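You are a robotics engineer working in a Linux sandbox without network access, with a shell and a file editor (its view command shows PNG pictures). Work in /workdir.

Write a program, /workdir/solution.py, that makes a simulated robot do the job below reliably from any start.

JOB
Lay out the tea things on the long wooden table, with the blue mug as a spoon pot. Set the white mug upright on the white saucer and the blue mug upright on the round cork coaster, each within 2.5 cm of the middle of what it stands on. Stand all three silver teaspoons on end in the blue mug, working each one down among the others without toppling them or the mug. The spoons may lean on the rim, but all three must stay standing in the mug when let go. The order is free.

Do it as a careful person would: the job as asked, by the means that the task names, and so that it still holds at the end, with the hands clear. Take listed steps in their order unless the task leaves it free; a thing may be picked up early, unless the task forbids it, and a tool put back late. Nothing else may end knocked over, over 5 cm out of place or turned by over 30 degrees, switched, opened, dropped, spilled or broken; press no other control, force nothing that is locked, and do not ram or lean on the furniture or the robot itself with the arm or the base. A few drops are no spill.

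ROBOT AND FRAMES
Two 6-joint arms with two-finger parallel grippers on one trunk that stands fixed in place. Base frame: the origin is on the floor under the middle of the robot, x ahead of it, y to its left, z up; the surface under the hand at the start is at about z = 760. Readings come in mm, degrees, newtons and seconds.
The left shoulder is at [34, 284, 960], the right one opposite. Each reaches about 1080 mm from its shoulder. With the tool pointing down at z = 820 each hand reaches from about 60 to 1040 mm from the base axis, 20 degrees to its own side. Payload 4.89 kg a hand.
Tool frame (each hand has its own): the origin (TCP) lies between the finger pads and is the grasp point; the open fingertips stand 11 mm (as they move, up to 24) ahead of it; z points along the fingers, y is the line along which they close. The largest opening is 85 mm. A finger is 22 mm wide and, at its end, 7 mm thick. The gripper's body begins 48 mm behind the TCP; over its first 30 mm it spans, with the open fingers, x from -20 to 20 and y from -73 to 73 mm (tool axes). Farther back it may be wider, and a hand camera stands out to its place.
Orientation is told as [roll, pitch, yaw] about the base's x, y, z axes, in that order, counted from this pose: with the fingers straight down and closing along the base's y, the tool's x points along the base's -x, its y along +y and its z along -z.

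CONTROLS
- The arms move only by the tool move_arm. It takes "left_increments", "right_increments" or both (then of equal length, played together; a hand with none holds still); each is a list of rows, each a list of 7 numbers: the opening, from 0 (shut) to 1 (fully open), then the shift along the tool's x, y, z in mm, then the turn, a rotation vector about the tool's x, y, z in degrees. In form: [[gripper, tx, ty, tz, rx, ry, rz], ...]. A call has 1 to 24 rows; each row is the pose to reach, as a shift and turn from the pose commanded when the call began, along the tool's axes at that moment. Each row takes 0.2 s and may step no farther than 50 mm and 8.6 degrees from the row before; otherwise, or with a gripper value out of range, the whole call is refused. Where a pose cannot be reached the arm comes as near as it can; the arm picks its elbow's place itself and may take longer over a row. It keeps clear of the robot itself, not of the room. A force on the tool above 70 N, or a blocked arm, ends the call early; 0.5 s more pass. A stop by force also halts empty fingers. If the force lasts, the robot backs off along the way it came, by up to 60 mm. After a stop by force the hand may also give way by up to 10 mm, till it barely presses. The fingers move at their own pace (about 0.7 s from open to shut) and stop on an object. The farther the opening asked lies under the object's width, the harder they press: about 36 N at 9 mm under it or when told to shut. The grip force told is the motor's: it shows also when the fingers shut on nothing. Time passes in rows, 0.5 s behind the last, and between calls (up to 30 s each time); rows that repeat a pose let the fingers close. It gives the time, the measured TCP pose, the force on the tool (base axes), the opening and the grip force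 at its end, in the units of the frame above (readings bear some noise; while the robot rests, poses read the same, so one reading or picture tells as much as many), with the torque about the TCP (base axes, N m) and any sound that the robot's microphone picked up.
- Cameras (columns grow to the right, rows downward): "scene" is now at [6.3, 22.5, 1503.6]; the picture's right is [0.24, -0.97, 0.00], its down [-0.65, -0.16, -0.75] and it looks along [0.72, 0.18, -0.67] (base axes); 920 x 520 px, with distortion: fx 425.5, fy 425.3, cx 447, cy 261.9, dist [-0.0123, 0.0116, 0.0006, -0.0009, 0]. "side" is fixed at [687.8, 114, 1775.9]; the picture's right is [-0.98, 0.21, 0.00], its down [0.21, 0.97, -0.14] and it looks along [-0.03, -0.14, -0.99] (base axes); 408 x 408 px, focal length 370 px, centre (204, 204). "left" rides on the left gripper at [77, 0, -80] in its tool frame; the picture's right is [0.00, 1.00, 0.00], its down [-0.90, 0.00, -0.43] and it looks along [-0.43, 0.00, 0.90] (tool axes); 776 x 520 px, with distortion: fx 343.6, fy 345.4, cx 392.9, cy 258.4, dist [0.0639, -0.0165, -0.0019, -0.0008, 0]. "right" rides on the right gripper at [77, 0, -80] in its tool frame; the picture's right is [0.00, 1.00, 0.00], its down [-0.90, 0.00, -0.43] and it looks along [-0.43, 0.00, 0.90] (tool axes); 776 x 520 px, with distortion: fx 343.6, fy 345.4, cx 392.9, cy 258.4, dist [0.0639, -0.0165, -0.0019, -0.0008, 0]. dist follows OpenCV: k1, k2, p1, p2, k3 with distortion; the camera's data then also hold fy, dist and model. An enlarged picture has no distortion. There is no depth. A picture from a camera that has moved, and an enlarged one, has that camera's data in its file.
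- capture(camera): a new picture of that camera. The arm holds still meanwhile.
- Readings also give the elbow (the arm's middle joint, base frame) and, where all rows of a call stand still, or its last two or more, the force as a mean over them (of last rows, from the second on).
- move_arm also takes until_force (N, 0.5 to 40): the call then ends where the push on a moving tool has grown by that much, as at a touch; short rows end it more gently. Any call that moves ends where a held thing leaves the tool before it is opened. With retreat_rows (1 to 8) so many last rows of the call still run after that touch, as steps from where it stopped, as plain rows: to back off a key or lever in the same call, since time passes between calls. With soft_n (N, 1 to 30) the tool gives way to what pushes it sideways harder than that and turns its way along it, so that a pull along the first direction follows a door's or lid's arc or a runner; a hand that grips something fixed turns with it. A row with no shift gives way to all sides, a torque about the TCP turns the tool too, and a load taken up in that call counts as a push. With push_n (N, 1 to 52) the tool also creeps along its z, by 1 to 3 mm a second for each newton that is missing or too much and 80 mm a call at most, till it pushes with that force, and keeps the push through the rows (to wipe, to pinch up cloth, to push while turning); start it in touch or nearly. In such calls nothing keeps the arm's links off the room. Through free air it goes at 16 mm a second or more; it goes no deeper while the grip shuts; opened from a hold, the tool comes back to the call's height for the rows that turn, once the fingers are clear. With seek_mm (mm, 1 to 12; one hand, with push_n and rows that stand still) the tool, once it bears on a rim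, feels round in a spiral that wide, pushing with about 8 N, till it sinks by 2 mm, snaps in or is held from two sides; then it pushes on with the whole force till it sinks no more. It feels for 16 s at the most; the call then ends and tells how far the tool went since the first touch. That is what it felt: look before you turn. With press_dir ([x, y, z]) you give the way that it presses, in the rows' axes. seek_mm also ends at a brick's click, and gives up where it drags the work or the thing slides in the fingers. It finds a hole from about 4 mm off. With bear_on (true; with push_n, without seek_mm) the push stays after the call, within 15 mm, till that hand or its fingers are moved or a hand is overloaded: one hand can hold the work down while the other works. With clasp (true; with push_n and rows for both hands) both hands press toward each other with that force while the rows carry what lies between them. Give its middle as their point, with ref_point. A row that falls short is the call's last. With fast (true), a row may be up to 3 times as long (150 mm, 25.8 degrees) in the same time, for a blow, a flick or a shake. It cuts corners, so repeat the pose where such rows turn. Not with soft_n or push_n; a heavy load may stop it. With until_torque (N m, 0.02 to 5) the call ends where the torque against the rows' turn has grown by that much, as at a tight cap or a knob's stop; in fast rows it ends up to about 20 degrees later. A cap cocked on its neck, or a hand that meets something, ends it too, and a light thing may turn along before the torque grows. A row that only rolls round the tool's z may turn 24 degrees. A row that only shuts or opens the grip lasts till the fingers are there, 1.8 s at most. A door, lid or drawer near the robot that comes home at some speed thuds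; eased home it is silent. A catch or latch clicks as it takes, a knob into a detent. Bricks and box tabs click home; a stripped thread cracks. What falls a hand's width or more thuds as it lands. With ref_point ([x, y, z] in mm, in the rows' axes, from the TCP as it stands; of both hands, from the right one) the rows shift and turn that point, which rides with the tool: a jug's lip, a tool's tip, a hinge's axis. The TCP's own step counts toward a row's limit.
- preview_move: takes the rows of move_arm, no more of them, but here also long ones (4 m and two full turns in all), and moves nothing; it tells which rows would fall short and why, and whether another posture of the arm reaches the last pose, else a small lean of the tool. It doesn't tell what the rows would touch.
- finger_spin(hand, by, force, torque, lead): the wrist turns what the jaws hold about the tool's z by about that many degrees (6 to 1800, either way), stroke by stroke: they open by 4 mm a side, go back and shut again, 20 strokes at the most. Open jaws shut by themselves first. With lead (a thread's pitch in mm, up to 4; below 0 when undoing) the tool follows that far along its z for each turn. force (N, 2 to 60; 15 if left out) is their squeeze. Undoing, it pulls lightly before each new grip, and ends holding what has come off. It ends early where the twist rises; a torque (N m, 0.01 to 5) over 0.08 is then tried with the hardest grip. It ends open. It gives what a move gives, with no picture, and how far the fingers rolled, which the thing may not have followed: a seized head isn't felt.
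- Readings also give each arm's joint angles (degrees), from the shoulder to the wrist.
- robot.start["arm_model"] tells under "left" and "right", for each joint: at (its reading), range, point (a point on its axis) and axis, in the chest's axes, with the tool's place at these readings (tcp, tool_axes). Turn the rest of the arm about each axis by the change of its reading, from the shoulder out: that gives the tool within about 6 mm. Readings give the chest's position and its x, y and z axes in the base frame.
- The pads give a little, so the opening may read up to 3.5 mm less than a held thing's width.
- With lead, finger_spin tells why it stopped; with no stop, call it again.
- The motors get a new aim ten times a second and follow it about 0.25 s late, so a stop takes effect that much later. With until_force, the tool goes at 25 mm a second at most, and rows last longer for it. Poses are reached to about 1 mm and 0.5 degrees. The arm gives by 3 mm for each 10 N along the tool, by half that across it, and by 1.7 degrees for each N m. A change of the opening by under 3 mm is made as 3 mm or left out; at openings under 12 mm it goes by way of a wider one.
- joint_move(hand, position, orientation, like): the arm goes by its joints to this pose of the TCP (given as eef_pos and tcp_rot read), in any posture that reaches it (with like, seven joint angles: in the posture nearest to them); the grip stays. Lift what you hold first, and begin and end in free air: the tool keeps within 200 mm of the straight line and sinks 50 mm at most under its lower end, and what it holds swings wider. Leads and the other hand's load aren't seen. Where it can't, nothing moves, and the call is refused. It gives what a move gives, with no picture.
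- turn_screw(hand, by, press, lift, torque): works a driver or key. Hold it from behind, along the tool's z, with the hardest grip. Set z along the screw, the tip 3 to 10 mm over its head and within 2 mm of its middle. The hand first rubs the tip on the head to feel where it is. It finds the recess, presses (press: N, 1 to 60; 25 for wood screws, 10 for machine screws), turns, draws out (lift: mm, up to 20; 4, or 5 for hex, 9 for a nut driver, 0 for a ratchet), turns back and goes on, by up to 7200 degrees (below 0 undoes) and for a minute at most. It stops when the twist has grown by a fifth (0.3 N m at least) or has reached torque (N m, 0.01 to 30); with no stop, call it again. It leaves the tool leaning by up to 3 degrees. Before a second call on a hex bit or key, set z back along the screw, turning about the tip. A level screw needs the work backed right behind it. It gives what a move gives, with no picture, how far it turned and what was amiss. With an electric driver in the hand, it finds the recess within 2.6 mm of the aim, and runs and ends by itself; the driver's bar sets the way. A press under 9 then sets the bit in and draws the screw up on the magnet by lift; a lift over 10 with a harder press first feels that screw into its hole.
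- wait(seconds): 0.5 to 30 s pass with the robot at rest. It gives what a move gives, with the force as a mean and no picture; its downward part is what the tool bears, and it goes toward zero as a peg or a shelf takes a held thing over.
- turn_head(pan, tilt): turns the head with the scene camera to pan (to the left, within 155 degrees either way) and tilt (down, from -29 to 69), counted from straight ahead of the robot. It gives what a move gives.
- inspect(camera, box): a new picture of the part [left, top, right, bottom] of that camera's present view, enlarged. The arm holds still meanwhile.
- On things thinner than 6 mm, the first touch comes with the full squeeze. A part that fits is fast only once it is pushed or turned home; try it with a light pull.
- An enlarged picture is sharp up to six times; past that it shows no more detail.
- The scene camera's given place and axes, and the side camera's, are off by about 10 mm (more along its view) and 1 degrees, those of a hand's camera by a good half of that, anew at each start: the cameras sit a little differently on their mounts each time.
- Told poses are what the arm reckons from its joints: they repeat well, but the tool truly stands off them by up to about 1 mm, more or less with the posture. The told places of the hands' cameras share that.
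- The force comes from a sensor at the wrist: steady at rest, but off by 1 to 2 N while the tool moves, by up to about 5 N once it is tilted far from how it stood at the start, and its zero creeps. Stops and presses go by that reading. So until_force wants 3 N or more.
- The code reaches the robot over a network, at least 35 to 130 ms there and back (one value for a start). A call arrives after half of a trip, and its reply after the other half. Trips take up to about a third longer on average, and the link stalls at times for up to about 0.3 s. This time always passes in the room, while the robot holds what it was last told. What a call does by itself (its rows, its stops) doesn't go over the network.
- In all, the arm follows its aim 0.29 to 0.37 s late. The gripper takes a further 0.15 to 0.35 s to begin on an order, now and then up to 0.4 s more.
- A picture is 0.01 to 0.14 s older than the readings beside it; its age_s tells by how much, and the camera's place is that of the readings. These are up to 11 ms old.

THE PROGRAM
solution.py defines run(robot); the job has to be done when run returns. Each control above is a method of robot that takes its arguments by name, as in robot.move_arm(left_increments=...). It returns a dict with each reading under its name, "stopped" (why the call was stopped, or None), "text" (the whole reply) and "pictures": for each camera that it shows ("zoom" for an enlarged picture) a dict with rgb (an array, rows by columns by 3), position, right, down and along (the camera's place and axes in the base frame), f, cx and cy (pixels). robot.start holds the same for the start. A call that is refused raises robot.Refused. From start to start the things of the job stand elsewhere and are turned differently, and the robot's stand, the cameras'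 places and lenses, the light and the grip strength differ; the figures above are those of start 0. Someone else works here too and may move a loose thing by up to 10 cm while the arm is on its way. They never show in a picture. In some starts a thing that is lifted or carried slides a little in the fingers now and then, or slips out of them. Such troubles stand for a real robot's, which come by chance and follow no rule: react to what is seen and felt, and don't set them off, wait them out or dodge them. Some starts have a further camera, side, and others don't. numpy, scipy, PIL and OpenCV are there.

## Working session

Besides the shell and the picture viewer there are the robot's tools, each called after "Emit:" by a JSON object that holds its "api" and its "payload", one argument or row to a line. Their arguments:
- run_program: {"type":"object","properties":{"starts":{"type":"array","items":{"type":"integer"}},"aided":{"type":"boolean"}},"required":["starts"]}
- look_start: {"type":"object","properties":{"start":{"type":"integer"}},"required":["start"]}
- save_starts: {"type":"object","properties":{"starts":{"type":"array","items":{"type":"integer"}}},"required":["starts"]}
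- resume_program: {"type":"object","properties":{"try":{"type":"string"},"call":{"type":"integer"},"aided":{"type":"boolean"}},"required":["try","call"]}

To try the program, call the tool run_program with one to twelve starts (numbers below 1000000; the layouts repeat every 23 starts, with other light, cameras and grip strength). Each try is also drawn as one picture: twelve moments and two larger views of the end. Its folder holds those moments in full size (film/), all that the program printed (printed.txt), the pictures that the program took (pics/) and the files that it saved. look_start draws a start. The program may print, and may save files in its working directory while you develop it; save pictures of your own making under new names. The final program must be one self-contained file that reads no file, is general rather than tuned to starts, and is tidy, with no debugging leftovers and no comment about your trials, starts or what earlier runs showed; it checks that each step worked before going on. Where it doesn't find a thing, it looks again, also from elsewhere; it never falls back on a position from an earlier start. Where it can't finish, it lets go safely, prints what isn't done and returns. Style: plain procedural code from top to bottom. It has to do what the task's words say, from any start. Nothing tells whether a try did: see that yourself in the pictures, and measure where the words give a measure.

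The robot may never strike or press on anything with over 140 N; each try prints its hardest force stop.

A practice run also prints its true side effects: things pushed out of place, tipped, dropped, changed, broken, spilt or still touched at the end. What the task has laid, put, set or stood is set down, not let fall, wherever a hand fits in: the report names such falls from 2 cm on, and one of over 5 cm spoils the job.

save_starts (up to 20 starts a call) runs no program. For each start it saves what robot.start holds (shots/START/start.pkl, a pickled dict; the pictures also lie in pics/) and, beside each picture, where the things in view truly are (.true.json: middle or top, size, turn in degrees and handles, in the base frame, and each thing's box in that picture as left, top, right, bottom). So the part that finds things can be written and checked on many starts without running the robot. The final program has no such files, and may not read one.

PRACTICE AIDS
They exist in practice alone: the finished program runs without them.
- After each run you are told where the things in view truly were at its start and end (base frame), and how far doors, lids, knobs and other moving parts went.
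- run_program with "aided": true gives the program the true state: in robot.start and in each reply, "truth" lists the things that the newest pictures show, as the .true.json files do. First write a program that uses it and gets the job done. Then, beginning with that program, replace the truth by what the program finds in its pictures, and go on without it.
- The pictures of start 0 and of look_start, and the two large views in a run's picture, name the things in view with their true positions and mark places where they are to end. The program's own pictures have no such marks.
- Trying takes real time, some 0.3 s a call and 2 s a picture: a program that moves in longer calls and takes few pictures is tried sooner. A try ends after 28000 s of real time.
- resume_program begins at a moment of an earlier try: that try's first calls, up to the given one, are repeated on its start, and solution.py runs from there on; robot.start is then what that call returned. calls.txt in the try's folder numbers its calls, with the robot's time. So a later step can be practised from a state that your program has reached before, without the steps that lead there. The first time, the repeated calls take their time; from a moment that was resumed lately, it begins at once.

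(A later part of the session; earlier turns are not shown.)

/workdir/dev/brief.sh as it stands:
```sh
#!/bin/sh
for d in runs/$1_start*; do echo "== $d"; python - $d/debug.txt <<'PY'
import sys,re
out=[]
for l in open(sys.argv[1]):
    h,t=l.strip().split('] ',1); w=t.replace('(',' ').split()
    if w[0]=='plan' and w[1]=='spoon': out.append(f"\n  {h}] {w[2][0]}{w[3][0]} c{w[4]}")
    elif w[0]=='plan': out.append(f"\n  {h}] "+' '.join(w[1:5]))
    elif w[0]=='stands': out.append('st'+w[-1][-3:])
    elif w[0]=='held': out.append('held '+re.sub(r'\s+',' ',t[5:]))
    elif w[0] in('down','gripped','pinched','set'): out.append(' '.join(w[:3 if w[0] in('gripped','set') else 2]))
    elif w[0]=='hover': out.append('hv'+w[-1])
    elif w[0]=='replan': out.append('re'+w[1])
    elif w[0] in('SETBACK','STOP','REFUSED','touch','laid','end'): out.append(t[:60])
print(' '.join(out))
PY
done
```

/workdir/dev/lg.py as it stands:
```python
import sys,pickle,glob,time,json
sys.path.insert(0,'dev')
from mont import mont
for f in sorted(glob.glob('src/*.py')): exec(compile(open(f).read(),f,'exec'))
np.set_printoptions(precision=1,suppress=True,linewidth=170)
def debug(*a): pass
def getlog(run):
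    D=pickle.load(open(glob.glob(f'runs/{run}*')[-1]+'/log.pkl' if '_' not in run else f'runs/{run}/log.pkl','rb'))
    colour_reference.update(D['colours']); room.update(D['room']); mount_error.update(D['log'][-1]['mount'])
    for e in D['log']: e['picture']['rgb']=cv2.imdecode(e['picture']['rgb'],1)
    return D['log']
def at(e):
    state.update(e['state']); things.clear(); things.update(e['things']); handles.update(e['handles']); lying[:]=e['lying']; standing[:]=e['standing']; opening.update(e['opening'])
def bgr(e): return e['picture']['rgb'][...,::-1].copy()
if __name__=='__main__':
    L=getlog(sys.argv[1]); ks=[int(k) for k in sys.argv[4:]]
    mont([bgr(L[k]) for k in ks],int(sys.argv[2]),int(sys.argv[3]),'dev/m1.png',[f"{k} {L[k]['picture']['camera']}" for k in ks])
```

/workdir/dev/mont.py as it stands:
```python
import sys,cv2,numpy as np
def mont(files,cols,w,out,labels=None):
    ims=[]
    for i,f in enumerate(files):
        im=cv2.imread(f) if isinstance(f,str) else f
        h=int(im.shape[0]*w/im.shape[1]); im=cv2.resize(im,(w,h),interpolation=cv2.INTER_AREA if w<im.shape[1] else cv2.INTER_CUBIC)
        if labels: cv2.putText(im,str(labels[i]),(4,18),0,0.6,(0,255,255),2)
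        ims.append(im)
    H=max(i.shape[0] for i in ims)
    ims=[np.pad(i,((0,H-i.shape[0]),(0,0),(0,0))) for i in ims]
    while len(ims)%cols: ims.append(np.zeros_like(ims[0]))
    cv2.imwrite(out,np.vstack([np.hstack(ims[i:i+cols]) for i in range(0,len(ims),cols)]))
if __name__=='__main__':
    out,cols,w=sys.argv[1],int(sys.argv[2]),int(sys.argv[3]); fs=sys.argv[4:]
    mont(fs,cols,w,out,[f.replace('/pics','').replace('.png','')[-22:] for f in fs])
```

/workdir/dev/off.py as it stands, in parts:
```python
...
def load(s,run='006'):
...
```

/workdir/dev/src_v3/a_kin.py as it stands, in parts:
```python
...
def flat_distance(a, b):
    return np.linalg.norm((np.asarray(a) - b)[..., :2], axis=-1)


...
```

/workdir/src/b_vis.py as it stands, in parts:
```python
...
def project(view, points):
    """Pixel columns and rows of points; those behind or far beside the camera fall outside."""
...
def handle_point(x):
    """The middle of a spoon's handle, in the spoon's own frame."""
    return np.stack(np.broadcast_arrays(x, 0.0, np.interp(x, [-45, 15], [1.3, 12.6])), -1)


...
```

Emit:
{"api": "run_program", "payload": {
  "starts": [0,2,5,7,12,13,16,21],
  "aided": true
}}

```text
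start 0: the program ran to its end; ended at 155 s after 76 calls; force stops 0; side effects: saucer was pushed out of place; mug was let fall 4 cm into its place; picture: runs/015_start0/film.png
truly, at the start (base frame, mm): mug middle [547.0, -42.0, 807.0], turned -120.0 degrees; saucer top [700.0, -215.0, 766.0], turned -90.0 degrees; mug middle [870.0, -160.0, 807.0], turned 110.0 degrees; coaster top [907.0, -6.0, 766.0], turned -70.0 degrees; teaspoon middle [890.0, 222.0, 767.0], turned -90.0 degrees; mug top [876.0, -177.0, 767.0], turned 110.0 degrees; teaspoon middle [580.0, 60.0, 767.0], turned -4.0 degrees; teaspoon middle [763.0, 305.0, 767.0], turned -155.0 degrees; lid middle [540.0, -340.0, 970.0], turned -80.0 degrees; grey remote minus key middle [570.0, 232.0, 783.0], slid to -0.0 (shut 0.0, open 1.0); grey remote plus key middle [590.0, 233.0, 783.0], slid to -0.0 (shut 0.0, open 1.0); grey remote light key middle [551.0, 231.0, 783.0], slid to -0.0 (shut 0.0, open 1.0); grey remote swing key middle [570.0, 250.0, 783.0], slid to -0.0 (shut 0.0, open 1.0); grey remote mode key middle [590.0, 251.0, 783.0], slid to -0.0 (shut 0.0, open 1.0); grey remote turbo key middle [551.0, 249.0, 783.0], slid to -0.0 (shut 0.0, open 1.0); grey remote fan key middle [569.0, 267.0, 783.0], slid to -0.0 (shut 0.0, open 1.0)
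truly, at the end (base frame, mm): mug middle [661.0, -162.0, 811.0], turned -119.0 degrees; saucer top [698.0, -212.0, 779.0], turned -91.0 degrees; mug middle [870.0, -160.0, 807.0], turned 110.0 degrees; coaster top [907.0, -6.0, 766.0], turned -70.0 degrees; teaspoon middle [890.0, 222.0, 767.0], turned -90.0 degrees; mug top [876.0, -177.0, 767.0], turned 110.0 degrees; teaspoon middle [580.0, 60.0, 767.0], turned -4.0 degrees; teaspoon middle [763.0, 305.0, 767.0], turned -155.0 degrees; lid middle [540.0, -340.0, 970.0], turned -80.0 degrees; water bottle middle [540.0, -340.0, 866.0], turned -80.0 degrees; room thermometer middle [306.0, 350.0, 802.0], turned -90.0 degrees; kettle base plug middle [580.0, -618.0, 930.0], turned 180.0 degrees
truly, parts that move: grey remote minus key slides from 0 (shut) to 1 (open) mm: -0 at the start, -0 to -0 on the way, -0 at the end; grey remote plus key slides from 0 (shut) to 1 (open) mm: -0 at the start, -0 to -0 on the way, -0 at the end; grey remote light key slides from 0 (shut) to 1 (open) mm: -0 at the start, -0 to -0 on the way, -0 at the end; grey remote swing key slides from 0 (shut) to 1 (open) mm: -0 at the start, -0 to -0 on the way, -0 at the end; grey remote mode key slides from 0 (shut) to 1 (open) mm: -0 at the start, -0 to -0 on the way, -0 at the end; grey remote turbo key slides from 0 (shut) to 1 (open) mm: -0 at the start, -0 to -0 on the way, -0 at the end; grey remote fan key slides from 0 (shut) to 1 (open) mm: -0 at the start, -0 to -0 on the way, -0 at the end; kettle lid turns from 0 (shut) to 82 (open) degrees: -0 at the start, -0 to -0 on the way, -0 at the end
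Traceback (most recent call last):
  File "solution.py", line 1575, in run
    try: plain_run(Spy(robot))
         ~~~~~~~~~^^^^^^^^^^^^
  File "solution.py", line 1531, in run
    if not (stand_spoon(robot) if step == "spoon" else place_mug(robot, step)):
                                                       ~~~~~~~~~^^^^^^^^^^^^^
  File "solution.py", line 1333, in place_mug
    plan = plan_mug(name, at_height(things[stand], STAND_TOP), HANDS) or plan_mug(name, aside, HANDS)
           ~~~~~~~~^^^^^^^^^^^^^^^^^^^^^^^^^^^^^^^^^^^^^^^^^^^^^^^^^^
  File "solution.py", line 870, in plan_mug
    feet[..., 2] = TABLE + np.maximum(lift, 22 + stand_height(feet))
                                                 ~~~~~~~~~~~~^^^^^^
  File "solution.py", line 900, in stand_height
    return np.max([height * ramp(flat_distance(points, things[name]) - radius - MUG_RADIUS, 90, 30)
                                                       ~~~~~~^^^^^^
KeyError: 'saucer'

start 2: the program ran to its end; ended at 935 s after 455 calls; force stops 0; side effects: spoon on the floor; picture: runs/015_start2/film.png
truly, at the start (base frame, mm): mug middle [534.0, -72.0, 807.0], turned -120.0 degrees; saucer top [700.0, -215.0, 766.0], turned -90.0 degrees; mug middle [889.0, -217.0, 807.0], turned 110.0 degrees; coaster top [920.0, -8.0, 766.0], turned 113.0 degrees; teaspoon middle [890.0, 222.0, 767.0], turned -90.0 degrees; mug top [895.0, -234.0, 767.0], turned 110.0 degrees; teaspoon middle [659.0, 98.0, 767.0], turned -170.0 degrees; teaspoon middle [804.0, 241.0, 767.0], turned -111.0 degrees; lid middle [540.0, -340.0, 970.0], turned -80.0 degrees; grey remote plus key middle [590.0, 233.0, 783.0], slid to -0.0 (shut 0.0, open 1.0); grey remote mode key middle [590.0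, 251.0, 783.0], slid to -0.0 (shut 0.0, open 1.0); grey remote power key middle [589.0, 268.0, 783.0], slid to -0.0 (shut 0.0, open 1.0); grey remote minus key middle [570.0, 232.0, 783.0], slid to -0.0 (shut 0.0, open 1.0); water bottle middle [540.0, -340.0, 866.0], turned -80.0 degrees; grey remote swing key middle [570.0, 250.0, 783.0], slid to -0.0 (shut 0.0, open 1.0); grey remote fan key middle [569.0, 267.0, 783.0], slid to -0.0 (shut 0.0, open 1.0)
truly, at the end (base frame, mm): mug middle [695.0, -230.0, 814.0], turned -108.0 degrees; saucer top [700.0, -215.0, 766.0], turned -90.0 degrees; mug middle [903.0, -18.0, 813.0], turned -155.0 degrees; coaster top [920.0, -8.0, 766.0], turned 113.0 degrees; teaspoon middle [959.0, 147.0, 768.0], turned -152.0 degrees; mug top [919.0, -10.0, 773.0], turned -155.0 degrees; teaspoon middle [898.0, -9.0, 837.0], turned 27.0 degrees; teaspoon middle [1009.0, 108.0, 8.0], turned 150.0 degrees; lid middle [540.0, -340.0, 970.0], turned -80.0 degrees; air conditioner switch rocker middle [350.0, -615.0, 1103.0], turned to 7.0 degrees (shut -7.0, open 7.0); water bottle middle [540.0, -340.0, 866.0], turned -80.0 degrees; room thermometer middle [306.0, 350.0, 802.0], turned -90.0 degrees; kettle base plug middle [580.0, -618.0, 930.0], turned 180.0 degrees
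truly, parts that move: grey remote plus key slides from 0 (shut) to 1 (open) mm: -0 at the start, -0 to -0 on the way, -0 at the end; grey remote mode key slides from 0 (shut) to 1 (open) mm: -0 at the start, -0 to -0 on the way, -0 at the end; grey remote power key slides from 0 (shut) to 1 (open) mm: -0 at the start, -0 to -0 on the way, -0 at the end; grey remote minus key slides from 0 (shut) to 1 (open) mm: -0 at the start, -0 to -0 on the way, -0 at the end; grey remote swing key slides from 0 (shut) to 1 (open) mm: -0 at the start, -0 to -0 on the way, -0 at the end; grey remote fan key slides from 0 (shut) to 1 (open) mm: -0 at the start, -0 to -0 on the way, -0 at the end; kettle lid turns from 0 (shut) to 82 (open) degrees: -0 at the start, -0 to -0 on the way, -0 at the end; kettle switch turns from 0 (shut) to 14 (open) degrees: 0 at the start, 0 to 0 on the way, 0 at the end
Not done: 1 of 3 spoons are seen standing in the blue mug, 0 lying on the table

start 5: the program ran to its end; ended at 1129 s after 526 calls; force stops 0; side effects: spoon on the floor; picture: runs/015_start5/film.png
truly, at the start (base frame, mm): mug middle [556.0, -45.0, 807.0], turned -120.0 degrees; saucer top [750.0, -215.0, 766.0], turned -90.0 degrees; mug middle [926.0, -184.0, 807.0], turned 110.0 degrees; coaster top [940.0, -4.0, 766.0], turned 164.0 degrees; teaspoon middle [940.0, 222.0, 767.0], turned -90.0 degrees; mug top [932.0, -201.0, 767.0], turned 110.0 degrees; teaspoon middle [630.0, 60.0, 767.0], turned -4.0 degrees; teaspoon middle [791.0, 266.0, 767.0], turned 160.0 degrees; lid middle [590.0, -340.0, 970.0], turned -80.0 degrees; water bottle middle [590.0, -340.0, 866.0], turned -80.0 degrees; kettle lid middle [860.0, -396.0, 975.0],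 turned to -0.0 degrees (shut 0.0, open 82.0); tumbler middle [590.0, -210.0, 806.0], turned -90.0 degrees; saucer middle [750.0, -215.0, 770.0], turned -90.0 degrees; grey remote light key middle [601.0, 231.0, 783.0], slid to -0.0 (shut 0.0, open 1.0); kettle middle [860.0, -424.0, 874.0], turned -90.0 degrees; grey remote turbo key middle [601.0, 249.0, 783.0], slid to -0.0 (shut 0.0, open 1.0)
truly, at the end (base frame, mm): mug middle [746.0, -229.0, 814.0], turned -107.0 degrees; saucer top [750.0, -215.0, 766.0], turned -90.0 degrees; mug middle [920.0, 19.0, 813.0], turned 159.0 degrees; coaster top [938.0, 11.0, 766.0], turned 162.0 degrees; teaspoon middle [948.0, -9.0, 838.0], turned 115.0 degrees; mug top [937.0, 13.0, 773.0], turned 159.0 degrees; teaspoon middle [957.0, -9.0, 841.0], turned 137.0 degrees; teaspoon middle [1533.0, -463.0, 7.0], turned -113.0 degrees; air conditioner switch rocker middle [400.0, -615.0, 1103.0], turned to 7.0 degrees (shut -7.0, open 7.0); lid middle [590.0, -340.0, 970.0], turned -80.0 degrees; water bottle middle [590.0, -340.0, 866.0], turned -80.0 degrees; room thermometer middle [356.0, 350.0, 802.0], turned -90.0 degrees; kettle base plug middle [630.0, -618.0, 930.0], turned 180.0 degrees
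truly, parts that move: kettle lid turns from 0 (shut) to 82 (open) degrees: -0 at the start, -0 to -0 on the way, -0 at the end; grey remote light key slides from 0 (shut) to 1 (open) mm: -0 at the start, -0 to -0 on the way, -0 at the end; grey remote turbo key slides from 0 (shut) to 1 (open) mm: -0 at the start, -0 to -0 on the way, -0 at the end; kettle switch turns from 0 (shut) to 14 (open) degrees: 0 at the start, 0 to 0 on the way, 0 at the end; air conditioner switch rocker turns from -7 (shut) to 7 (open) degrees: 7 at the start, 7 to 7 on the way, 7 at the end; grey remote minus key slides from 0 (shut) to 1 (open) mm: -0 at the start, -0 to -0 on the way, -0 at the end; grey remote timer key slides from 0 (shut) to 1 (open) mm: -0 at the start, -0 to -0 on the way, -0 at the end; grey remote plus key slides from 0 (shut) to 1 (open) mm: -0 at the start, -0 to -0 on the way, -0 at the end
The tea things are laid out.

start 7: the program ran to its end; ended at 1118 s after 502 calls; force stops 0; side effects: none; picture: runs/015_start7/film.png
truly, at the start (base frame, mm): mug middle [539.0, -46.0, 807.0], turned -120.0 degrees; saucer top [700.0, -215.0, 766.0], turned -90.0 degrees; mug middle [860.0, -127.0, 807.0], turned 110.0 degrees; coaster top [850.0, 22.0, 766.0], turned -90.0 degrees; teaspoon middle [868.0, 172.0, 767.0], turned 49.0 degrees; mug top [866.0, -144.0, 767.0], turned 110.0 degrees; teaspoon middle [683.0, 107.0, 767.0], turned 23.0 degrees; teaspoon middle [721.0, 298.0, 767.0], turned -59.0 degrees; lid middle [540.0, -340.0, 970.0], turned -80.0 degrees; water bottle middle [540.0, -340.0, 866.0], turned -80.0 degrees; grey remote light key middle [551.0, 231.0, 783.0], slid to -0.0 (shut 0.0, open 1.0); grey remote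 minus key middle [570.0, 232.0, 783.0], slid to -0.0 (shut 0.0, open 1.0); grey remote turbo key middle [551.0, 249.0, 783.0], slid to -0.0 (shut 0.0, open 1.0); tumbler middle [540.0, -210.0, 806.0], turned -90.0 degrees; grey remote plus key middle [590.0, 233.0, 783.0], slid to -0.0 (shut 0.0, open 1.0); grey remote swing key middle [570.0, 250.0, 783.0], slid to -0.0 (shut 0.0, open 1.0)
truly, at the end (base frame, mm): mug middle [695.0, -231.0, 814.0], turned -114.0 degrees; saucer top [700.0, -215.0, 766.0], turned -90.0 degrees; mug middle [865.0, 37.0, 813.0], turned 37.0 degrees; coaster top [851.0, 27.0, 766.0], turned -88.0 degrees; teaspoon middle [870.0, 15.0, 837.0], turned 122.0 degrees; mug top [850.0, 26.0, 773.0], turned 37.0 degrees; teaspoon middle [868.0, 23.0, 835.0], turned 170.0 degrees; teaspoon middle [866.0, 2.0, 841.0], turned 109.0 degrees; lid middle [540.0, -340.0, 970.0], turned -80.0 degrees; air conditioner switch rocker middle [350.0, -615.0, 1103.0], turned to 7.0 degrees (shut -7.0, open 7.0); water bottle middle [540.0, -340.0, 866.0], turned -80.0 degrees; room thermometer middle [306.0, 350.0, 802.0], turned -90.0 degrees; kettle base plug middle [580.0, -618.0, 930.0], turned 180.0 degrees
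truly, parts that move: grey remote light key slides from 0 (shut) to 1 (open) mm: -0 at the start, -0 to -0 on the way, -0 at the end; grey remote minus key slides from 0 (shut) to 1 (open) mm: -0 at the start, -0 to -0 on the way, -0 at the end; grey remote turbo key slides from 0 (shut) to 1 (open) mm: -0 at the start, -0 to -0 on the way, -0 at the end; grey remote plus key slides from 0 (shut) to 1 (open) mm: -0 at the start, -0 to -0 on the way, -0 at the end; grey remote swing key slides from 0 (shut) to 1 (open) mm: -0 at the start, -0 to -0 on the way, -0 at the end; kettle lid turns from 0 (shut) to 82 (open) degrees: -0 at the start, -0 to -0 on the way, -0 at the end; kettle switch turns from 0 (shut) to 14 (open) degrees: 0 at the start, 0 to 0 on the way, 0 at the end; air conditioner switch rocker turns from -7 (shut) to 7 (open) degrees: 7 at the start, 7 to 7 on the way, 7 at the end
The tea things are laid out.

start 12: the program ran to its end; ended at 1145 s after 501 calls; force stops 0; side effects: mug was let fall 3 cm into its place; picture: runs/015_start12/film.png
truly, at the start (base frame, mm): mug middle [538.0, -15.0, 807.0], turned -120.0 degrees; saucer top [700.0, -165.0, 766.0], turned -90.0 degrees; mug middle [877.0, -133.0, 807.0], turned 110.0 degrees; coaster top [895.0, 123.0, 766.0], turned -93.0 degrees; teaspoon middle [866.0, 280.0, 767.0], turned 27.0 degrees; mug top [883.0, -150.0, 767.0], turned 110.0 degrees; teaspoon middle [580.0, 110.0, 767.0], turned -4.0 degrees; teaspoon middle [700.0, 275.0, 767.0], turned 75.0 degrees; kettle lid middle [810.0, -346.0, 975.0], turned to -0.0 degrees (shut 0.0, open 82.0); lid middle [540.0, -290.0, 970.0], turned -80.0 degrees; water bottle middle [540.0, -290.0, 866.0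], turned -80.0 degrees; kettle middle [810.0, -374.0, 874.0], turned -90.0 degrees; kettle switch middle [713.0, -398.0, 798.0], turned to 0.0 degrees (shut 0.0, open 14.0); grey remote power key middle [589.0, 318.0, 783.0], slid to -0.0 (shut 0.0, open 1.0); grey remote mode key middle [590.0, 301.0, 783.0], slid to -0.0 (shut 0.0, open 1.0); grey remote fan key middle [569.0, 317.0, 783.0], slid to -0.0 (shut 0.0, open 1.0)
truly, at the end (base frame, mm): mug middle [691.0, -168.0, 815.0], turned -107.0 degrees; saucer top [700.0, -165.0, 766.0], turned -90.0 degrees; mug middle [903.0, 141.0, 813.0], turned 72.0 degrees; coaster top [895.0, 123.0, 766.0], turned -93.0 degrees; teaspoon middle [920.0, 115.0, 838.0], turned 119.0 degrees; mug top [897.0, 124.0, 773.0], turned 72.0 degrees; teaspoon middle [917.0, 104.0, 841.0], turned 132.0 degrees; teaspoon middle [915.0, 120.0, 834.0], turned -169.0 degrees; air conditioner switch rocker middle [350.0, -565.0, 1103.0], turned to 7.0 degrees (shut -7.0, open 7.0); lid middle [540.0, -290.0, 970.0], turned -80.0 degrees; water bottle middle [540.0, -290.0, 866.0], turned -80.0 degrees; kettle base plug middle [580.0, -568.0, 930.0], turned 180.0 degrees; room thermometer middle [306.0, 400.0, 802.0], turned -90.0 degrees
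truly, parts that move: kettle lid turns from 0 (shut) to 82 (open) degrees: -0 at the start, -0 to -0 on the way, -0 at the end; kettle switch turns from 0 (shut) to 14 (open) degrees: 0 at the start, 0 to 0 on the way, 0 at the end; grey remote power key slides from 0 (shut) to 1 (open) mm: -0 at the start, -0 to -0 on the way, -0 at the end; grey remote mode key slides from 0 (shut) to 1 (open) mm: -0 at the start, -0 to -0 on the way, -0 at the end; grey remote fan key slides from 0 (shut) to 1 (open) mm: -0 at the start, -0 to -0 on the way, -0 at the end; grey remote timer key slides from 0 (shut) to 1 (open) mm: -0 at the start, -0 to -0 on the way, -0 at the end; grey remote turbo key slides from 0 (shut) to 1 (open) mm: -0 at the start, -0 to -0 on the way, -0 at the end; grey remote light key slides from 0 (shut) to 1 (open) mm: -0 at the start, -0 to -0 on the way, -0 at the end
The tea things are laid out.

start 13: the program ran to its end; ended at 1008 s after 467 calls; force stops 0; side effects: none; picture: runs/015_start13/film.png
truly, at the start (base frame, mm): mug middle [503.0, -98.0, 807.0], turned -120.0 degrees; saucer top [700.0, -265.0, 766.0], turned -90.0 degrees; mug middle [907.0, -215.0, 807.0], turned 110.0 degrees; coaster top [914.0, -22.0, 766.0], turned 109.0 degrees; teaspoon middle [920.0, 146.0, 767.0], turned -107.0 degrees; mug top [913.0, -232.0, 767.0], turned 110.0 degrees; teaspoon middle [681.0, 46.0, 767.0], turned -26.0 degrees; teaspoon middle [769.0, 214.0, 767.0], turned -67.0 degrees; lid middle [540.0, -390.0, 970.0], turned -80.0 degrees; grey remote power key middle [589.0, 218.0, 783.0], slid to -0.0 (shut 0.0, open 1.0); grey remote fan key middle [569.0, 217.0, 783.0], slid to -0.0 (shut 0.0, open 1.0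); grey remote mode key middle [590.0, 201.0, 783.0], slid to -0.0 (shut 0.0, open 1.0); grey remote timer key middle [550.0, 216.0, 783.0], slid to -0.0 (shut 0.0, open 1.0); grey remote swing key middle [570.0, 200.0, 783.0], slid to -0.0 (shut 0.0, open 1.0); grey remote turbo key middle [551.0, 199.0, 783.0], slid to -0.0 (shut 0.0, open 1.0); grey remote plus key middle [590.0, 183.0, 783.0], slid to -0.0 (shut 0.0, open 1.0)
truly, at the end (base frame, mm): mug middle [697.0, -282.0, 814.0], turned -110.0 degrees; saucer top [700.0, -265.0, 766.0], turned -90.0 degrees; mug middle [925.0, -10.0, 813.0], turned 39.0 degrees; coaster top [914.0, -22.0, 766.0], turned 109.0 degrees; teaspoon middle [935.0, -29.0, 838.0], turned 152.0 degrees; mug top [912.0, -22.0, 773.0], turned 39.0 degrees; teaspoon middle [931.0, -43.0, 841.0], turned 127.0 degrees; teaspoon middle [970.0, 51.0, 768.0], turned 166.0 degrees; lid middle [540.0, -390.0, 970.0], turned -80.0 degrees; air conditioner switch rocker middle [350.0, -665.0, 1103.0], turned to 7.0 degrees (shut -7.0, open 7.0); water bottle middle [540.0, -390.0, 866.0], turned -80.0 degrees; room thermometer middle [306.0, 300.0, 802.0], turned -90.0 degrees; tumbler middle [540.0, -260.0, 806.0], turned -90.0 degrees; kettle base plug middle [580.0, -668.0, 930.0], turned 180.0 degrees
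truly, parts that move: grey remote power key slides from 0 (shut) to 1 (open) mm: -0 at the start, -0 to -0 on the way, -0 at the end; grey remote fan key slides from 0 (shut) to 1 (open) mm: -0 at the start, -0 to -0 on the way, -0 at the end; grey remote mode key slides from 0 (shut) to 1 (open) mm: -0 at the start, -0 to -0 on the way, -0 at the end; grey remote timer key slides from 0 (shut) to 1 (open) mm: -0 at the start, -0 to -0 on the way, -0 at the end; grey remote swing key slides from 0 (shut) to 1 (open) mm: -0 at the start, -0 to -0 on the way, -0 at the end; grey remote turbo key slides from 0 (shut) to 1 (open) mm: -0 at the start, -0 to -0 on the way, -0 at the end; grey remote plus key slides from 0 (shut) to 1 (open) mm: -0 at the start, -0 to -0 on the way, -0 at the end; kettle lid turns from 0 (shut) to 82 (open) degrees: -0 at the start, -0 to -0 on the way, -0 at the end
The tea things are laid out.

start 16: the program ran to its end; ended at 1071 s after 480 calls; force stops 0; side effects: none; picture: runs/015_start16/film.png
truly, at the start (base frame, mm): mug middle [494.0, -94.0, 807.0], turned -120.0 degrees; saucer top [700.0, -265.0, 766.0], turned -90.0 degrees; mug middle [904.0, -227.0, 807.0], turned 110.0 degrees; coaster top [918.0, 8.0, 766.0], turned -43.0 degrees; teaspoon middle [890.0, 172.0, 767.0], turned -90.0 degrees; mug top [910.0, -244.0, 767.0], turned 110.0 degrees; teaspoon middle [621.0, 6.0, 767.0], turned -91.0 degrees; teaspoon middle [697.0, 94.0, 767.0], turned 98.0 degrees; lid middle [540.0, -390.0, 970.0], turned -80.0 degrees; water bottle middle [540.0, -390.0, 866.0], turned -80.0 degrees; tumbler middle [540.0, -260.0, 806.0], turned -90.0 degrees; kettle lid middle [810.0, -446.0, 975.0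], turned to -0.0 degrees (shut 0.0, open 82.0); grey remote light key middle [551.0, 181.0, 783.0], slid to -0.0 (shut 0.0, open 1.0); grey remote turbo key middle [551.0, 199.0, 783.0], slid to -0.0 (shut 0.0, open 1.0); grey remote timer key middle [550.0, 216.0, 783.0], slid to -0.0 (shut 0.0, open 1.0); grey remote minus key middle [570.0, 182.0, 783.0], slid to -0.0 (shut 0.0, open 1.0)
truly, at the end (base frame, mm): mug middle [696.0, -282.0, 814.0], turned -110.0 degrees; saucer top [700.0, -265.0, 766.0], turned -90.0 degrees; mug middle [927.0, 23.0, 813.0], turned 53.0 degrees; coaster top [918.0, 8.0, 766.0], turned -43.0 degrees; teaspoon middle [935.0, -13.0, 841.0], turned 133.0 degrees; mug top [916.0, 9.0, 773.0], turned 53.0 degrees; teaspoon middle [916.0, -16.0, 838.0], turned 114.0 degrees; teaspoon middle [929.0, 7.0, 831.0], turned 130.0 degrees; lid middle [540.0, -390.0, 970.0], turned -80.0 degrees; air conditioner switch rocker middle [350.0, -665.0, 1103.0], turned to 7.0 degrees (shut -7.0, open 7.0); water bottle middle [540.0, -390.0, 866.0], turned -80.0 degrees; room thermometer middle [306.0, 300.0, 802.0], turned -90.0 degrees; tumbler middle [540.0, -260.0, 806.0], turned -90.0 degrees; kettle base plug middle [580.0, -668.0, 930.0], turned 180.0 degrees
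truly, parts that move: kettle lid turns from 0 (shut) to 82 (open) degrees: -0 at the start, -0 to -0 on the way, -0 at the end; grey remote light key slides from 0 (shut) to 1 (open) mm: -0 at the start, -0 to -0 on the way, -0 at the end; grey remote turbo key slides from 0 (shut) to 1 (open) mm: -0 at the start, -0 to -0 on the way, -0 at the end; grey remote timer key slides from 0 (shut) to 1 (open) mm: -0 at the start, -0 to -0 on the way, -0 at the end; grey remote minus key slides from 0 (shut) to 1 (open) mm: -0 at the start, -0 to -0 on the way, -0 at the end; kettle switch turns from 0 (shut) to 14 (open) degrees: 0 at the start, 0 to 0 on the way, 0 at the end; air conditioner switch rocker turns from -7 (shut) to 7 (open) degrees: 7 at the start, 7 to 7 on the way, 7 at the end; grey remote swing key slides from 0 (shut) to 1 (open) mm: -0 at the start, -0 to -0 on the way, -0 at the end
The tea things are laid out.

start 21: the program ran to its end; ended at 2301 s after 1085 calls; force stops 0; side effects: spoon on the floor; picture: runs/015_start21/film.png
truly, at the start (base frame, mm): mug middle [499.0, -45.0, 807.0], turned -120.0 degrees; saucer top [700.0, -215.0, 766.0], turned -90.0 degrees; mug middle [870.0, -160.0, 807.0], turned 110.0 degrees; coaster top [896.0, 25.0, 766.0], turned -39.0 degrees; teaspoon middle [890.0, 222.0, 767.0], turned -90.0 degrees; mug top [876.0, -177.0, 767.0], turned 110.0 degrees; teaspoon middle [600.0, 23.0, 767.0], turned 84.0 degrees; teaspoon middle [762.0, 240.0, 767.0], turned -154.0 degrees; lid middle [540.0, -340.0, 970.0], turned -80.0 degrees; water bottle middle [540.0, -340.0, 866.0], turned -80.0 degrees; kettle lid middle [810.0, -396.0, 975.0], turned to -0.0 degrees (shut 0.0,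 open 82.0); tumbler middle [540.0, -210.0, 806.0], turned -90.0 degrees; grey remote light key middle [551.0, 231.0, 783.0], slid to -0.0 (shut 0.0, open 1.0); grey remote turbo key middle [551.0, 249.0, 783.0], slid to -0.0 (shut 0.0, open 1.0); grey remote minus key middle [570.0, 232.0, 783.0], slid to -0.0 (shut 0.0, open 1.0); grey remote timer key middle [550.0, 266.0, 783.0], slid to -0.0 (shut 0.0, open 1.0)
truly, at the end (base frame, mm): mug middle [700.0, -233.0, 814.0], turned -106.0 degrees; saucer top [700.0, -215.0, 766.0], turned -90.0 degrees; mug middle [919.0, 14.0, 813.0], turned -23.0 degrees; coaster top [896.0, 25.0, 766.0], turned -39.0 degrees; teaspoon middle [1825.0, 369.0, 7.0], turned 6.0 degrees; mug top [902.0, 21.0, 773.0], turned -23.0 degrees; teaspoon middle [712.0, -4.0, 767.0], turned 76.0 degrees; teaspoon middle [879.0, 68.0, 767.0], turned -154.0 degrees; lid middle [540.0, -340.0, 970.0], turned -80.0 degrees; water bottle middle [540.0, -340.0, 866.0], turned -80.0 degrees; room thermometer middle [306.0, 350.0, 802.0], turned -90.0 degrees; kettle base plug middle [580.0, -618.0, 930.0], turned 180.0 degrees
truly, parts that move: kettle lid turns from 0 (shut) to 82 (open) degrees: -0 at the start, -0 to -0 on the way, -0 at the end; grey remote light key slides from 0 (shut) to 1 (open) mm: -0 at the start, -0 to -0 on the way, -0 at the end; grey remote turbo key slides from 0 (shut) to 1 (open) mm: -0 at the start, -0 to -0 on the way, -0 at the end; grey remote minus key slides from 0 (shut) to 1 (open) mm: -0 at the start, -0 to -0 on the way, -0 at the end; grey remote timer key slides from 0 (shut) to 1 (open) mm: -0 at the start, -0 to -0 on the way, -0 at the end; kettle switch turns from 0 (shut) to 14 (open) degrees: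 0 at the start, 0 to 0 on the way, 0 at the end; air conditioner switch rocker turns from -7 (shut) to 7 (open) degrees: 7 at the start, 7 to 7 on the way, 7 at the end; grey remote plus key slides from 0 (shut) to 1 (open) mm: -0 at the start, -0 to -0 on the way, -0 at the end
Not done: 0 of 3 spoons are seen standing in the blue mug, 2 lying on the table
```

```bash
cd /workdir; cat > dev/b2.sh <<'EOF'
sh dev/brief.sh $1 | sed -e 's/gripped [-0-9.]* /g/g; s/pinched /p/g; s/set down /sd/g; s/held /h/g; s/STOP stopped in row \([0-9]*\)[^S]*SETBACK spoon[^:]*: the hthing[ a-z]*l\{0,1\} /SLIP\1 /; s/STOP chaos/X/; s/SETBACK/SB/g; s/ \+/ /g; s/spoon chaos//; s/SB spoon None/SB/' | cut -c1-${2:-170}
EOF
sh dev/b2.sh 015 150 | grep -v "mug .* sd[-0-9.]* $"
```

```text
== runs/015_start0

 [33 50.7 p14] white mug right 1.65 p6.50 X mug 15 19 [ 680.1 -122.1 895.5] SB white mug None end 349.60
== runs/015_start12

 [33 51.0 p14] white mug left 1.72 p6.50 X mug 17 18 [ 686.4 -113.6 891.2] SB white mug None 
 [101 228.2 p41] l1 c5.90 hv0.81 g8.40 X spoon 13 41 [700.8 88.3 877.5] SB 
 [149 319.9 p58] l1 c4.98 hv0.81 g7.90 X spoon 13 39 [876.9 272.8 911.4] SB 
 [195 429.3 p75] l- c5.62 hv0.62 g8.40 X spoon 4 23 [744.9 241. 855.9] SB 
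 [240 534.8 p91] l1 c4.88 hv0.72 g8.40 X spoon 9 21 [850.5 280. 922.9] SB 
 [286 642.8 p108] shift right 0.92 77.76 hv0.93 g6.00 laid [0.9 0.8 0. ] 0.90 
 [302 699.1 p114] l- c3.97 hv0.64 g8.40 h8.40 0.21 [-0.2 -0.1 -0.9] re3.54 down -0.24 st.49 
 [331 759.0 p124] shift left 3.09 82.68 hv0.75 g5.50 laid [0.5 0.8 0. ] 0.85 
 [348 799.1 p129] l- c7.41 hv0.68 g8.40 h8.40 0.26 [-1.3 0.3 -0.7] re6.67 down -0.09 st.50 st.35 
 [375 859.0 p139] shift left 1.02 72.02 hv0.01 SB st.50 st.35 
 [417 956.2 p160] shift left 0.94 79.62 hv0.81 g6.00 laid [0.7 0.7 0. ] 0.84 
 [433 987.9 p165] l1 c6.20 hv0.85 g8.40 h8.40 0.25 [ 0.2 0.3 -0. ] re5.46 down 0.12 st.54 st.59 st.32 st.61 st.61 st.39 end 1784.14
== runs/015_start13

 [53 110.8 p24] blue mug right 3.23 p6.60 X mug 15 26 [ 835.8 -120.9 878.4] SB blue mug None 
 [119 252.1 p51] l1 c3.67 hv0.72 g8.20 X spoon 10 38 [852. 165.7 867.6] SB 
 [166 338.7 p68] l1 c4.48 hv0.65 g8.20 X spoon 18 30 [ 882.8 96.7 1014.6] SB st.03 st.26 st.31 
 [233 504.4 p100] l- c4.66 hv0.87 g8.20 X spoon 4 37 [694.4 41.1 835.8] SB st.03 st.28 st.33 
 [300 646.0 p131] l1 c5.14 hv0.79 g8.20 X spoon 14 36 [819.1 92. 905.2] SB st.02 st.25 st.29 
 [368 790.0 p162] l1 c5.47 hv0.79 g8.60 h8.60 0.15 [-1. 1.2 3.2] re3.54 down -0.06 st.61 
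 [397 850.8 p174] l1 c6.39 hv0.70 g8.20 h8.20 0.23 [-0.9 -1.2 0.8] re4.19 down -0.35 st.59 st.60 st.64 st.46 st.14 end 1663.59
== runs/015_start16

 [53 106.3 p24] blue mug right 4.28 SB blue mug None 
 [111 229.7 p51] l1 c4.04 hv0.62 g8.40 X spoon 4 36 [680.4 36.2 835.3] SB 
 [157 311.2 p67] l- c4.31 hv0.88 g8.40 X spoon 16 54 [771.8 -12.9 887.2] SB 
 [203 418.8 p84] l1 c3.97 hv0.57 g2.80 SB 
 [245 520.5 p101] l1 c4.41 hv0.59 g8.40 X spoon 11 41 [801.5 43.5 908.1] SB 
 [291 625.9 p118] l1 c4.85 hv0.63 g8.40 X spoon 5 40 [697. 41.3 843.5] SB 
 [337 733.8 p135] l- c2.76 hv0.80 g8.40 h8.40 0.27 [1.6 0.4 0.9] re1.45 down 0.32 st.72 
 [366 821.7 p146] shift right 3.34 54.44 hv0.75 g7.10 laid [-0.3 0.2 15.1] 0.82 
 [383 855.2 p152] l- c2.62 hv0.83 g8.40 h8.40 0.23 [ 2.2 0.8 -0.2] re2.53 down -0.49 st.73 st.54 
 [411 915.7 p162] l1 c4.80 hv0.80 g8.40 h8.40 0.25 [ 0.2 1.8 -1.3] re4.68 down 0.09 st.63 st.51 st.50 st.56 st.49 st.30 end 1773.40
== runs/015_start2

 [75 145.8 p34] l- c5.03 hv0.95 g8.00 X spoon 33 66 [830.5 28.1 908.3] SB st.01 st.21 st.31 
 [144 289.1 p65] l1 c4.33 hv0.72 g8.40 X spoon 3 27 [849.1 239.3 836.5] SB st.02 st.16 st.26 
 [212 422.6 p97] l1 c6.44 hv0.63 g8.00 X spoon 13 28 [903.8 68.9 957.3] SB st.26 st.03 st.50 st.00 st.70 st.03 
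 [279 561.0 p129] l1 c7.23 hv0.56 g8.40 X spoon 18 37 [893.3 102. 939.5] SB st.36 st.00 st.64 st.08 st.80 st.01 st.35 st.00 st.57 st.06 st.82 st.00 st
== runs/015_start21

 [53 107.3 p24] blue mug right 3.37 SB blue mug None 
 [111 238.7 p50] l1 c4.71 hv0.82 g8.40 X spoon 4 25 [686.6 -1.3 861.1] SB 
 [157 323.6 p66] l1 c4.45 hv0.57 g8.40 X spoon 14 23 [859.9 23. 957. ] SB 
 [202 431.9 p83] l- c3.96 hv0.81 g8.40 X spoon 31 49 [897.6 45.9 941.2] SB st.00 st.33 st.41 
 [269 598.6 p115] shift left 6.66 83.17 hv0.77 g6.40 laid [0.3 1.5 0. ] 0.72 
 [286 632.1 p121] l- c4.20 hv0.61 g8.10 X spoon 6 20 [662.8 18.8 900.9] SB st.04 st.25 st.26 
 [353 776.6 p152] shift None SB st.07 st.23 st.31 
 [405 881.1 p181] shift None SB st.04 st.25 st.30 
 [457 988.8 p210] shift None SB st.04 st.24 st.28 
 [509 1090.0 p239] shift None SB st.08 st.29 st.38 
 [561 1195.2 p268] shift None SB st.04 st.23 st.35 
 [613 1295.4 p297] shift None SB st.11 st.22 st.32 
 [665 1403.7 p326] shift None SB st.06 st.32 st.40 
 [717 1513.1 p355] shift None SB st.01 st.21 st.28 
 [769 1618.0 p384] shift None SB st.01 st.24 st.34 
 [821 1724.4 p413] shift None SB st.12 st.30 st.35 
 [873 1838.3 p442] shift None SB st.04 st.21 st.21 
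 [925 1948.6 p471] shift None SB st.05 st.27 st.34 st.00 st.28 st.35 st.01 st.19 st.18 end 3800.87
== runs/015_start5

 [53 108.1 p24] blue mug right 6.09 p7.20 X mug 20 27 [929.5 -88.7 895.1] SB blue mug None 
 [118 249.1 p51] l1 c4.08 hv0.88 g8.00 h8.00 0.36 [-0.9 -1.8 1.4] re3.61 down 0.30 st.65 
 [149 312.9 p62] l- c4.32 hv0.83 g0.00 SB st.62 
 [199 427.2 p84] l1 c4.25 hv0.89 g8.00 X spoon 2 18 [874.7 198. 852.7] SB st.57 
 [254 553.9 p106] l1 c4.36 hv0.59 g8.00 X spoon 6 19 [964.6 150.3 911.8] SB st.52 st.00 st.69 st.07 st.22 st.00 
 [322 691.4 p138] l1 c4.79 hv0.53 g8.00 X spoon 2 32 [956. 238.8 825.7] SB st.49 st.01 st.86 st.00 st.25 st.00 
 [391 838.1 p170] shift left 1.99 81.56 hv0.80 g6.00 X spoon 2 16 [918.8 189.6 841.5] SB st.62 st.00 st.95 st.00 st.38 st.00 
 [456 963.5 p201] l1 c4.77 hv0.55 g8.00 h8.00 0.16 [-2.4 1.3 1.5] re4.05 down -0.39 st.41 st.27 st.70 st.37 st.15 end 1820.36
== runs/015_start7

 [52 107.9 p23] blue mug right 2.42 p6.50 X mug 10 18 [826.5 -52.5 877.9] SB blue mug None 
 [118 247.0 p50] l1 c5.28 hv0.52 g8.30 X spoon 12 32 [793.4 84. 920.5] SB 
 [165 334.4 p67] l1 c5.10 hv0.72 g8.30 h8.30 0.26 [ 0.9 -1.5 2. ] re4.09 down -0.89 st.57 
 [194 418.4 p79] l1 c5.81 hv0.63 g8.30 X spoon 20 31 [839.2 129.1 955.7] SB st.52 
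 [248 548.7 p101] shift left 1.99 53.88 hv0.65 g7.70 laid [-1.8 0.4 15.1] 0.66 
 [265 580.6 p107] l1 c3.21 hv0.68 g8.80 X spoon 15 23 [801.1 69.3 967.4] SB st.49 
 [318 705.1 p129] shift left 7.59 82.65 hv0.46 g6.80 X spoon 3 16 [836.5 156.7 865.1] SB st.47 
 [371 826.1 p151] shift left 6.96 83.06 hv0.59 g6.80 laid [-2. -2.2 0. ] 0.70 
 [389 866.2 p157] l- c5.84 hv0.75 g8.00 h8.00 0.20 [6.9 1.5 2.1] re7.55 down -0.50 st.47 st.33 
 [416 923.0 p167] shift left 5.71 83.20 hv0.68 g6.80 laid [-1.7 1.1 0. ] 0.69 
 [433 955.5 p173] l1 c4.34 hv0.80 g8.30 h8.30 0.19 [ 3.2 -1.1 -0.2] re3.99 down 0.32 st.40 st.30 st.19 st.45 st.39 st.39 end 1839.17
```

```bash
cd /workdir; grep -A16 '^\[319 \|^\[32[0-9] ' runs/015_start21/debug.txt | grep -v "survey\|mugs" | head -14 | cut -c1-150; grep -m8 "stands" runs/015_start13/debug.txt;  grep "stands" runs/015_start13/debug.txt | tail -3; grep "stands" runs/015_start5/debug.txt | tail -3; python - <<'EOF'
__name__='x'; exec(open('dev/lg.py').read())
import os
L=getlog('015_start13')
ks=[k for k in range(85,100) if 'dist' not in L[k]['picture']]; print(ks)
ims=[]
for k in ks[-6:]:
    at(L[100]); im=bgr(L[k]); v=L[k]['picture']
    for o,f in standing:
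        pts=o+handle_point(np.arange(-67,20,8.))@f.T
        for c,r in zip(*project(v,pts)): cv2.circle(im,(int(c),int(r)),3,(0,0,255),-1)
    ims.append(im)
L=getlog('015_start21'); ims+= [bgr(L[k]) for k in (139,141)]
os.path.exists('dev/m1.png') and os.remove('dev/m1.png')
mont(ims,4,390,'dev/m1.png',[str(k) for k in ks[-6:]+[139,141]])
EOF
```

```text
[218 485.6 p90] stands [-0.2 31.   7. ] [-32.6   6.5  89.6] -0.03
[225 492.4 p95] stands [-1. 31.  7.] [-32.7   6.5  89.9] -0.26
[233 504.4 p100] stands [ -9.  -29.7   7. ] [-33.4   1.6  90. ] -0.31
[286 628.9 p121] stands [31.  -1.4  7. ] [-14.6 -24.3  83.6] -0.03
[293 636.7 p126] stands [-21.   20.2   7. ] [-34.9  -3.   95. ] -0.28
[300 646.0 p131] stands [-17.7 -20.9   7. ] [-34.9   1.5  94.6] -0.33
[354 777.5 p152] stands [-3.2 30.8  7. ] [-33.    4.9  90.1] -0.02
[361 783.7 p157] stands [-13.9 -27.7   7. ] [-33.9  -8.5  94.7] -0.25
[465 998.2 p205] stands [1.2 7.2 7. ] [ 29.7 -11.1  92.6] 0.64
[465 998.2 p205] stands [-0.6 -7.6  7. ] [ 21.9 -27.   94.1] 0.46
[465 998.2 p205] stands [-4.2 -5.9  7. ] [ 22.8 -25.4  92.8] 0.14
[524 1118.6 p232] stands [0.7 3.9 7. ] [ 14.5 -28.2  92.1] 0.70
[524 1118.6 p232] stands [  8.5 -10.6   7. ] [ 24.7 -25.3  96.4] 0.37
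[524 1118.6 p232] stands [ 15.2 -22.7   7. ] [ 15.6 -31.7  98.6] 0.15
[86, 88, 89, 91, 93, 94, 96, 98, 99]
```

View /workdir/dev/m1.png

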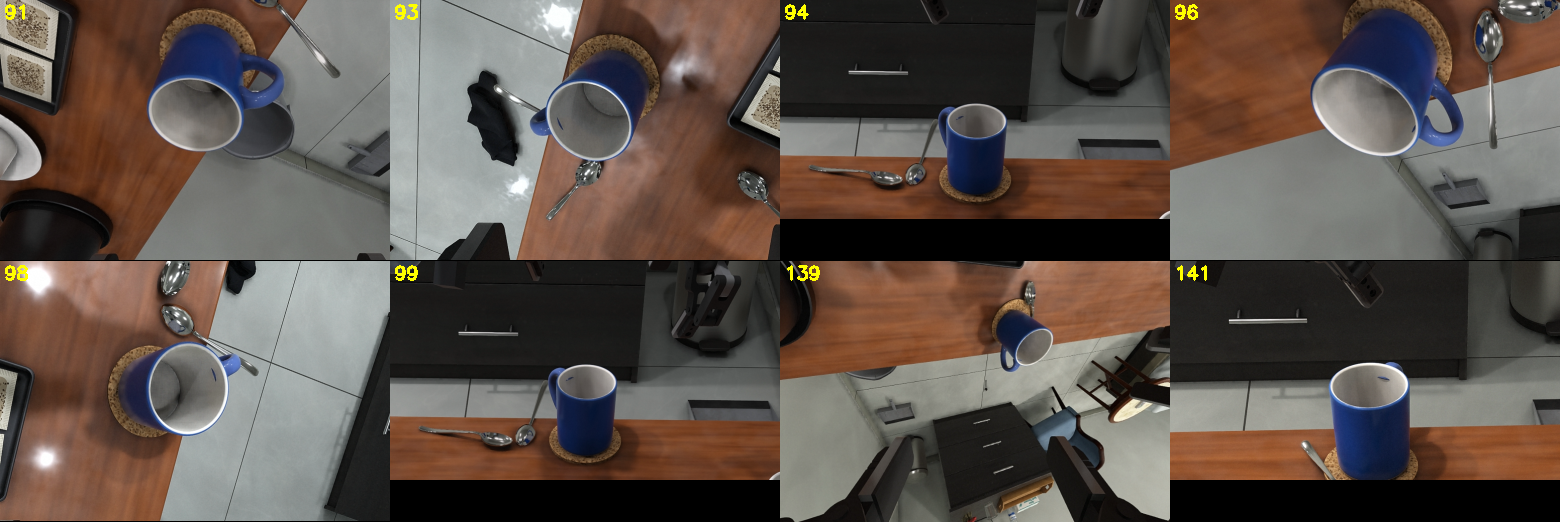

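```bash
cd /workdir; sed -i "s/out.append('st'+w\[-1\]\[-3:\])/out.append('st'+w[-1].replace('0.','.'))/" dev/brief.sh; cat > dev/t25.py <<'EOF'
import re,sys
__name__='x'; exec(open('dev/lg.py').read())
out=[]
for run_ in sorted(glob.glob('runs/015_start*')):
    run_=run_[5:]; D=pickle.load(open(f'runs/{run_}/log.pkl','rb')); L=D['log']
    def spoons(es):
        S={}
        for e in es:
            T=e['truth']; T=T['things'] if isinstance(T,dict) else (T or [])
            for t in T:
                if t['name']=='teaspoon': S[tuple(np.round(t['centre'],0))]=t['yaw']
        return np.array(list(S))
    for l in open(f'runs/{run_}/debug.txt'):
        m=re.search(r'p(\d+)\] STOP chaos spoon (\d+) (\d+) \[(.*)\]',l)
        if not m: continue
        k=int(m.group(1)); p=np.array(m.group(4).split(),float)
        before=spoons(L[max(k-14,0):k]); after=spoons(L[k:k+14])
        new=[a for a in after if not len(before) or np.linalg.norm(before-a,axis=1).min()>4]
        new=[a for a in new if a[2]<800]
        d=min(new,key=lambda a:flat_distance(a,p)) if new else None
        out.append((p[2]-784,run_[9:],p[:2],None if d is None else (d-p)[:2],None if d is None else d[2]))
for o in sorted(out,key=lambda o:o[0]): print(f"h{o[0]:.0f}",o[1],o[2].round(),None if o[3] is None else (round(np.linalg.norm(o[3])),o[4]),end=' | ')
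L=getlog('015_start21'); 
EOF
python dev/t25.py; echo; grep '^\[32[0-9] \|^\[33[0-9] ' runs/015_start21/debug.txt | cut -c1-120 | head -12
```

```text
h42 5 [956. 239.] (22, np.float64(767.0)) | h51 16 [680.  36.] (25, np.float64(767.0)) | h52 13 [694.  41.] (20, np.float64(767.0)) | h52 2 [849. 239.] (13, np.float64(767.0)) | h58 5 [919. 190.] (18, np.float64(767.0)) | h60 16 [697.  41.] (33, np.float64(768.0)) | h69 5 [875. 198.] (7, np.float64(770.0)) | h72 12 [745. 241.] (8, np.float64(767.0)) | h77 21 [687.  -1.] (6, np.float64(767.0)) | h81 7 [836. 157.] (21, np.float64(767.0)) | h84 13 [852. 166.] (19, np.float64(767.0)) | h94 12 [701.  88.] (19, np.float64(767.0)) | h103 16 [772. -13.] (6, np.float64(767.0)) | h117 21 [663.  19.] (54, np.float64(767.0)) | h121 13 [819.  92.] (28, np.float64(767.0)) | h124 16 [802.  44.] (10, np.float64(768.0)) | h124 2 [830.  28.] None | h127 12 [877. 273.] (11, np.float64(767.0)) | h128 5 [965. 150.] (836, np.float64(7.0)) | h136 7 [793.  84.] (16, np.float64(768.0)) | h139 12 [850. 280.] (61, np.float64(767.0)) | h156 2 [893. 102.] (80, np.float64(768.0)) | h157 21 [898.  46.] (982, np.float64(7.0)) | h172 7 [839. 129.] (78, np.float64(767.0)) | h173 21 [860.  23.] (49, np.float64(767.0)) | h173 2 [904.  69.] (112, np.float64(8.0)) | h183 7 [801.  69.] (87, np.float64(767.0)) | h231 13 [883.  97.] (98, np.float64(768.0)) | 
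[332 720.2 p137] mugs (([906.5  20.5 763. ] 0.80 11.25) ([ 707.  -217.3  763. ] 0.75 10.00)) (0.94 0.00)
[332 720.2 p137] survey saucer [ 701.1 -216.9  760. ] 0.96
[332 720.2 p137] survey coaster [899.   22.9 760. ] 0.46
[332 720.2 p137] spoon [881.3  67.1 760. ] -156.00 0.76 0.58
[332 720.2 p137] spoon [713.3  -5.6 760. ] 76.00 0.46 0.59
[332 720.2 p137] spoon [ 715.9 -252.4  775.1] 24.00 0.29 0.22
[332 720.2 p137] spoon [ 708.  -173.4  775.1] -8.00 0.27 0.15
[332 720.2 p137] things blue mug:[904.7  19.9 766. ] white mug:[ 705.8 -216.6  766. ] saucer:[ 701.1 -216.9  760. ] coas
[339 759.5 p142] locate blue mug [904.4  20.4 766. ] 1.11 3.00
[339 759.5 p142] stands [ 8.2 29.9  7. ] [-29.9   2.   86. ] -0.04
```

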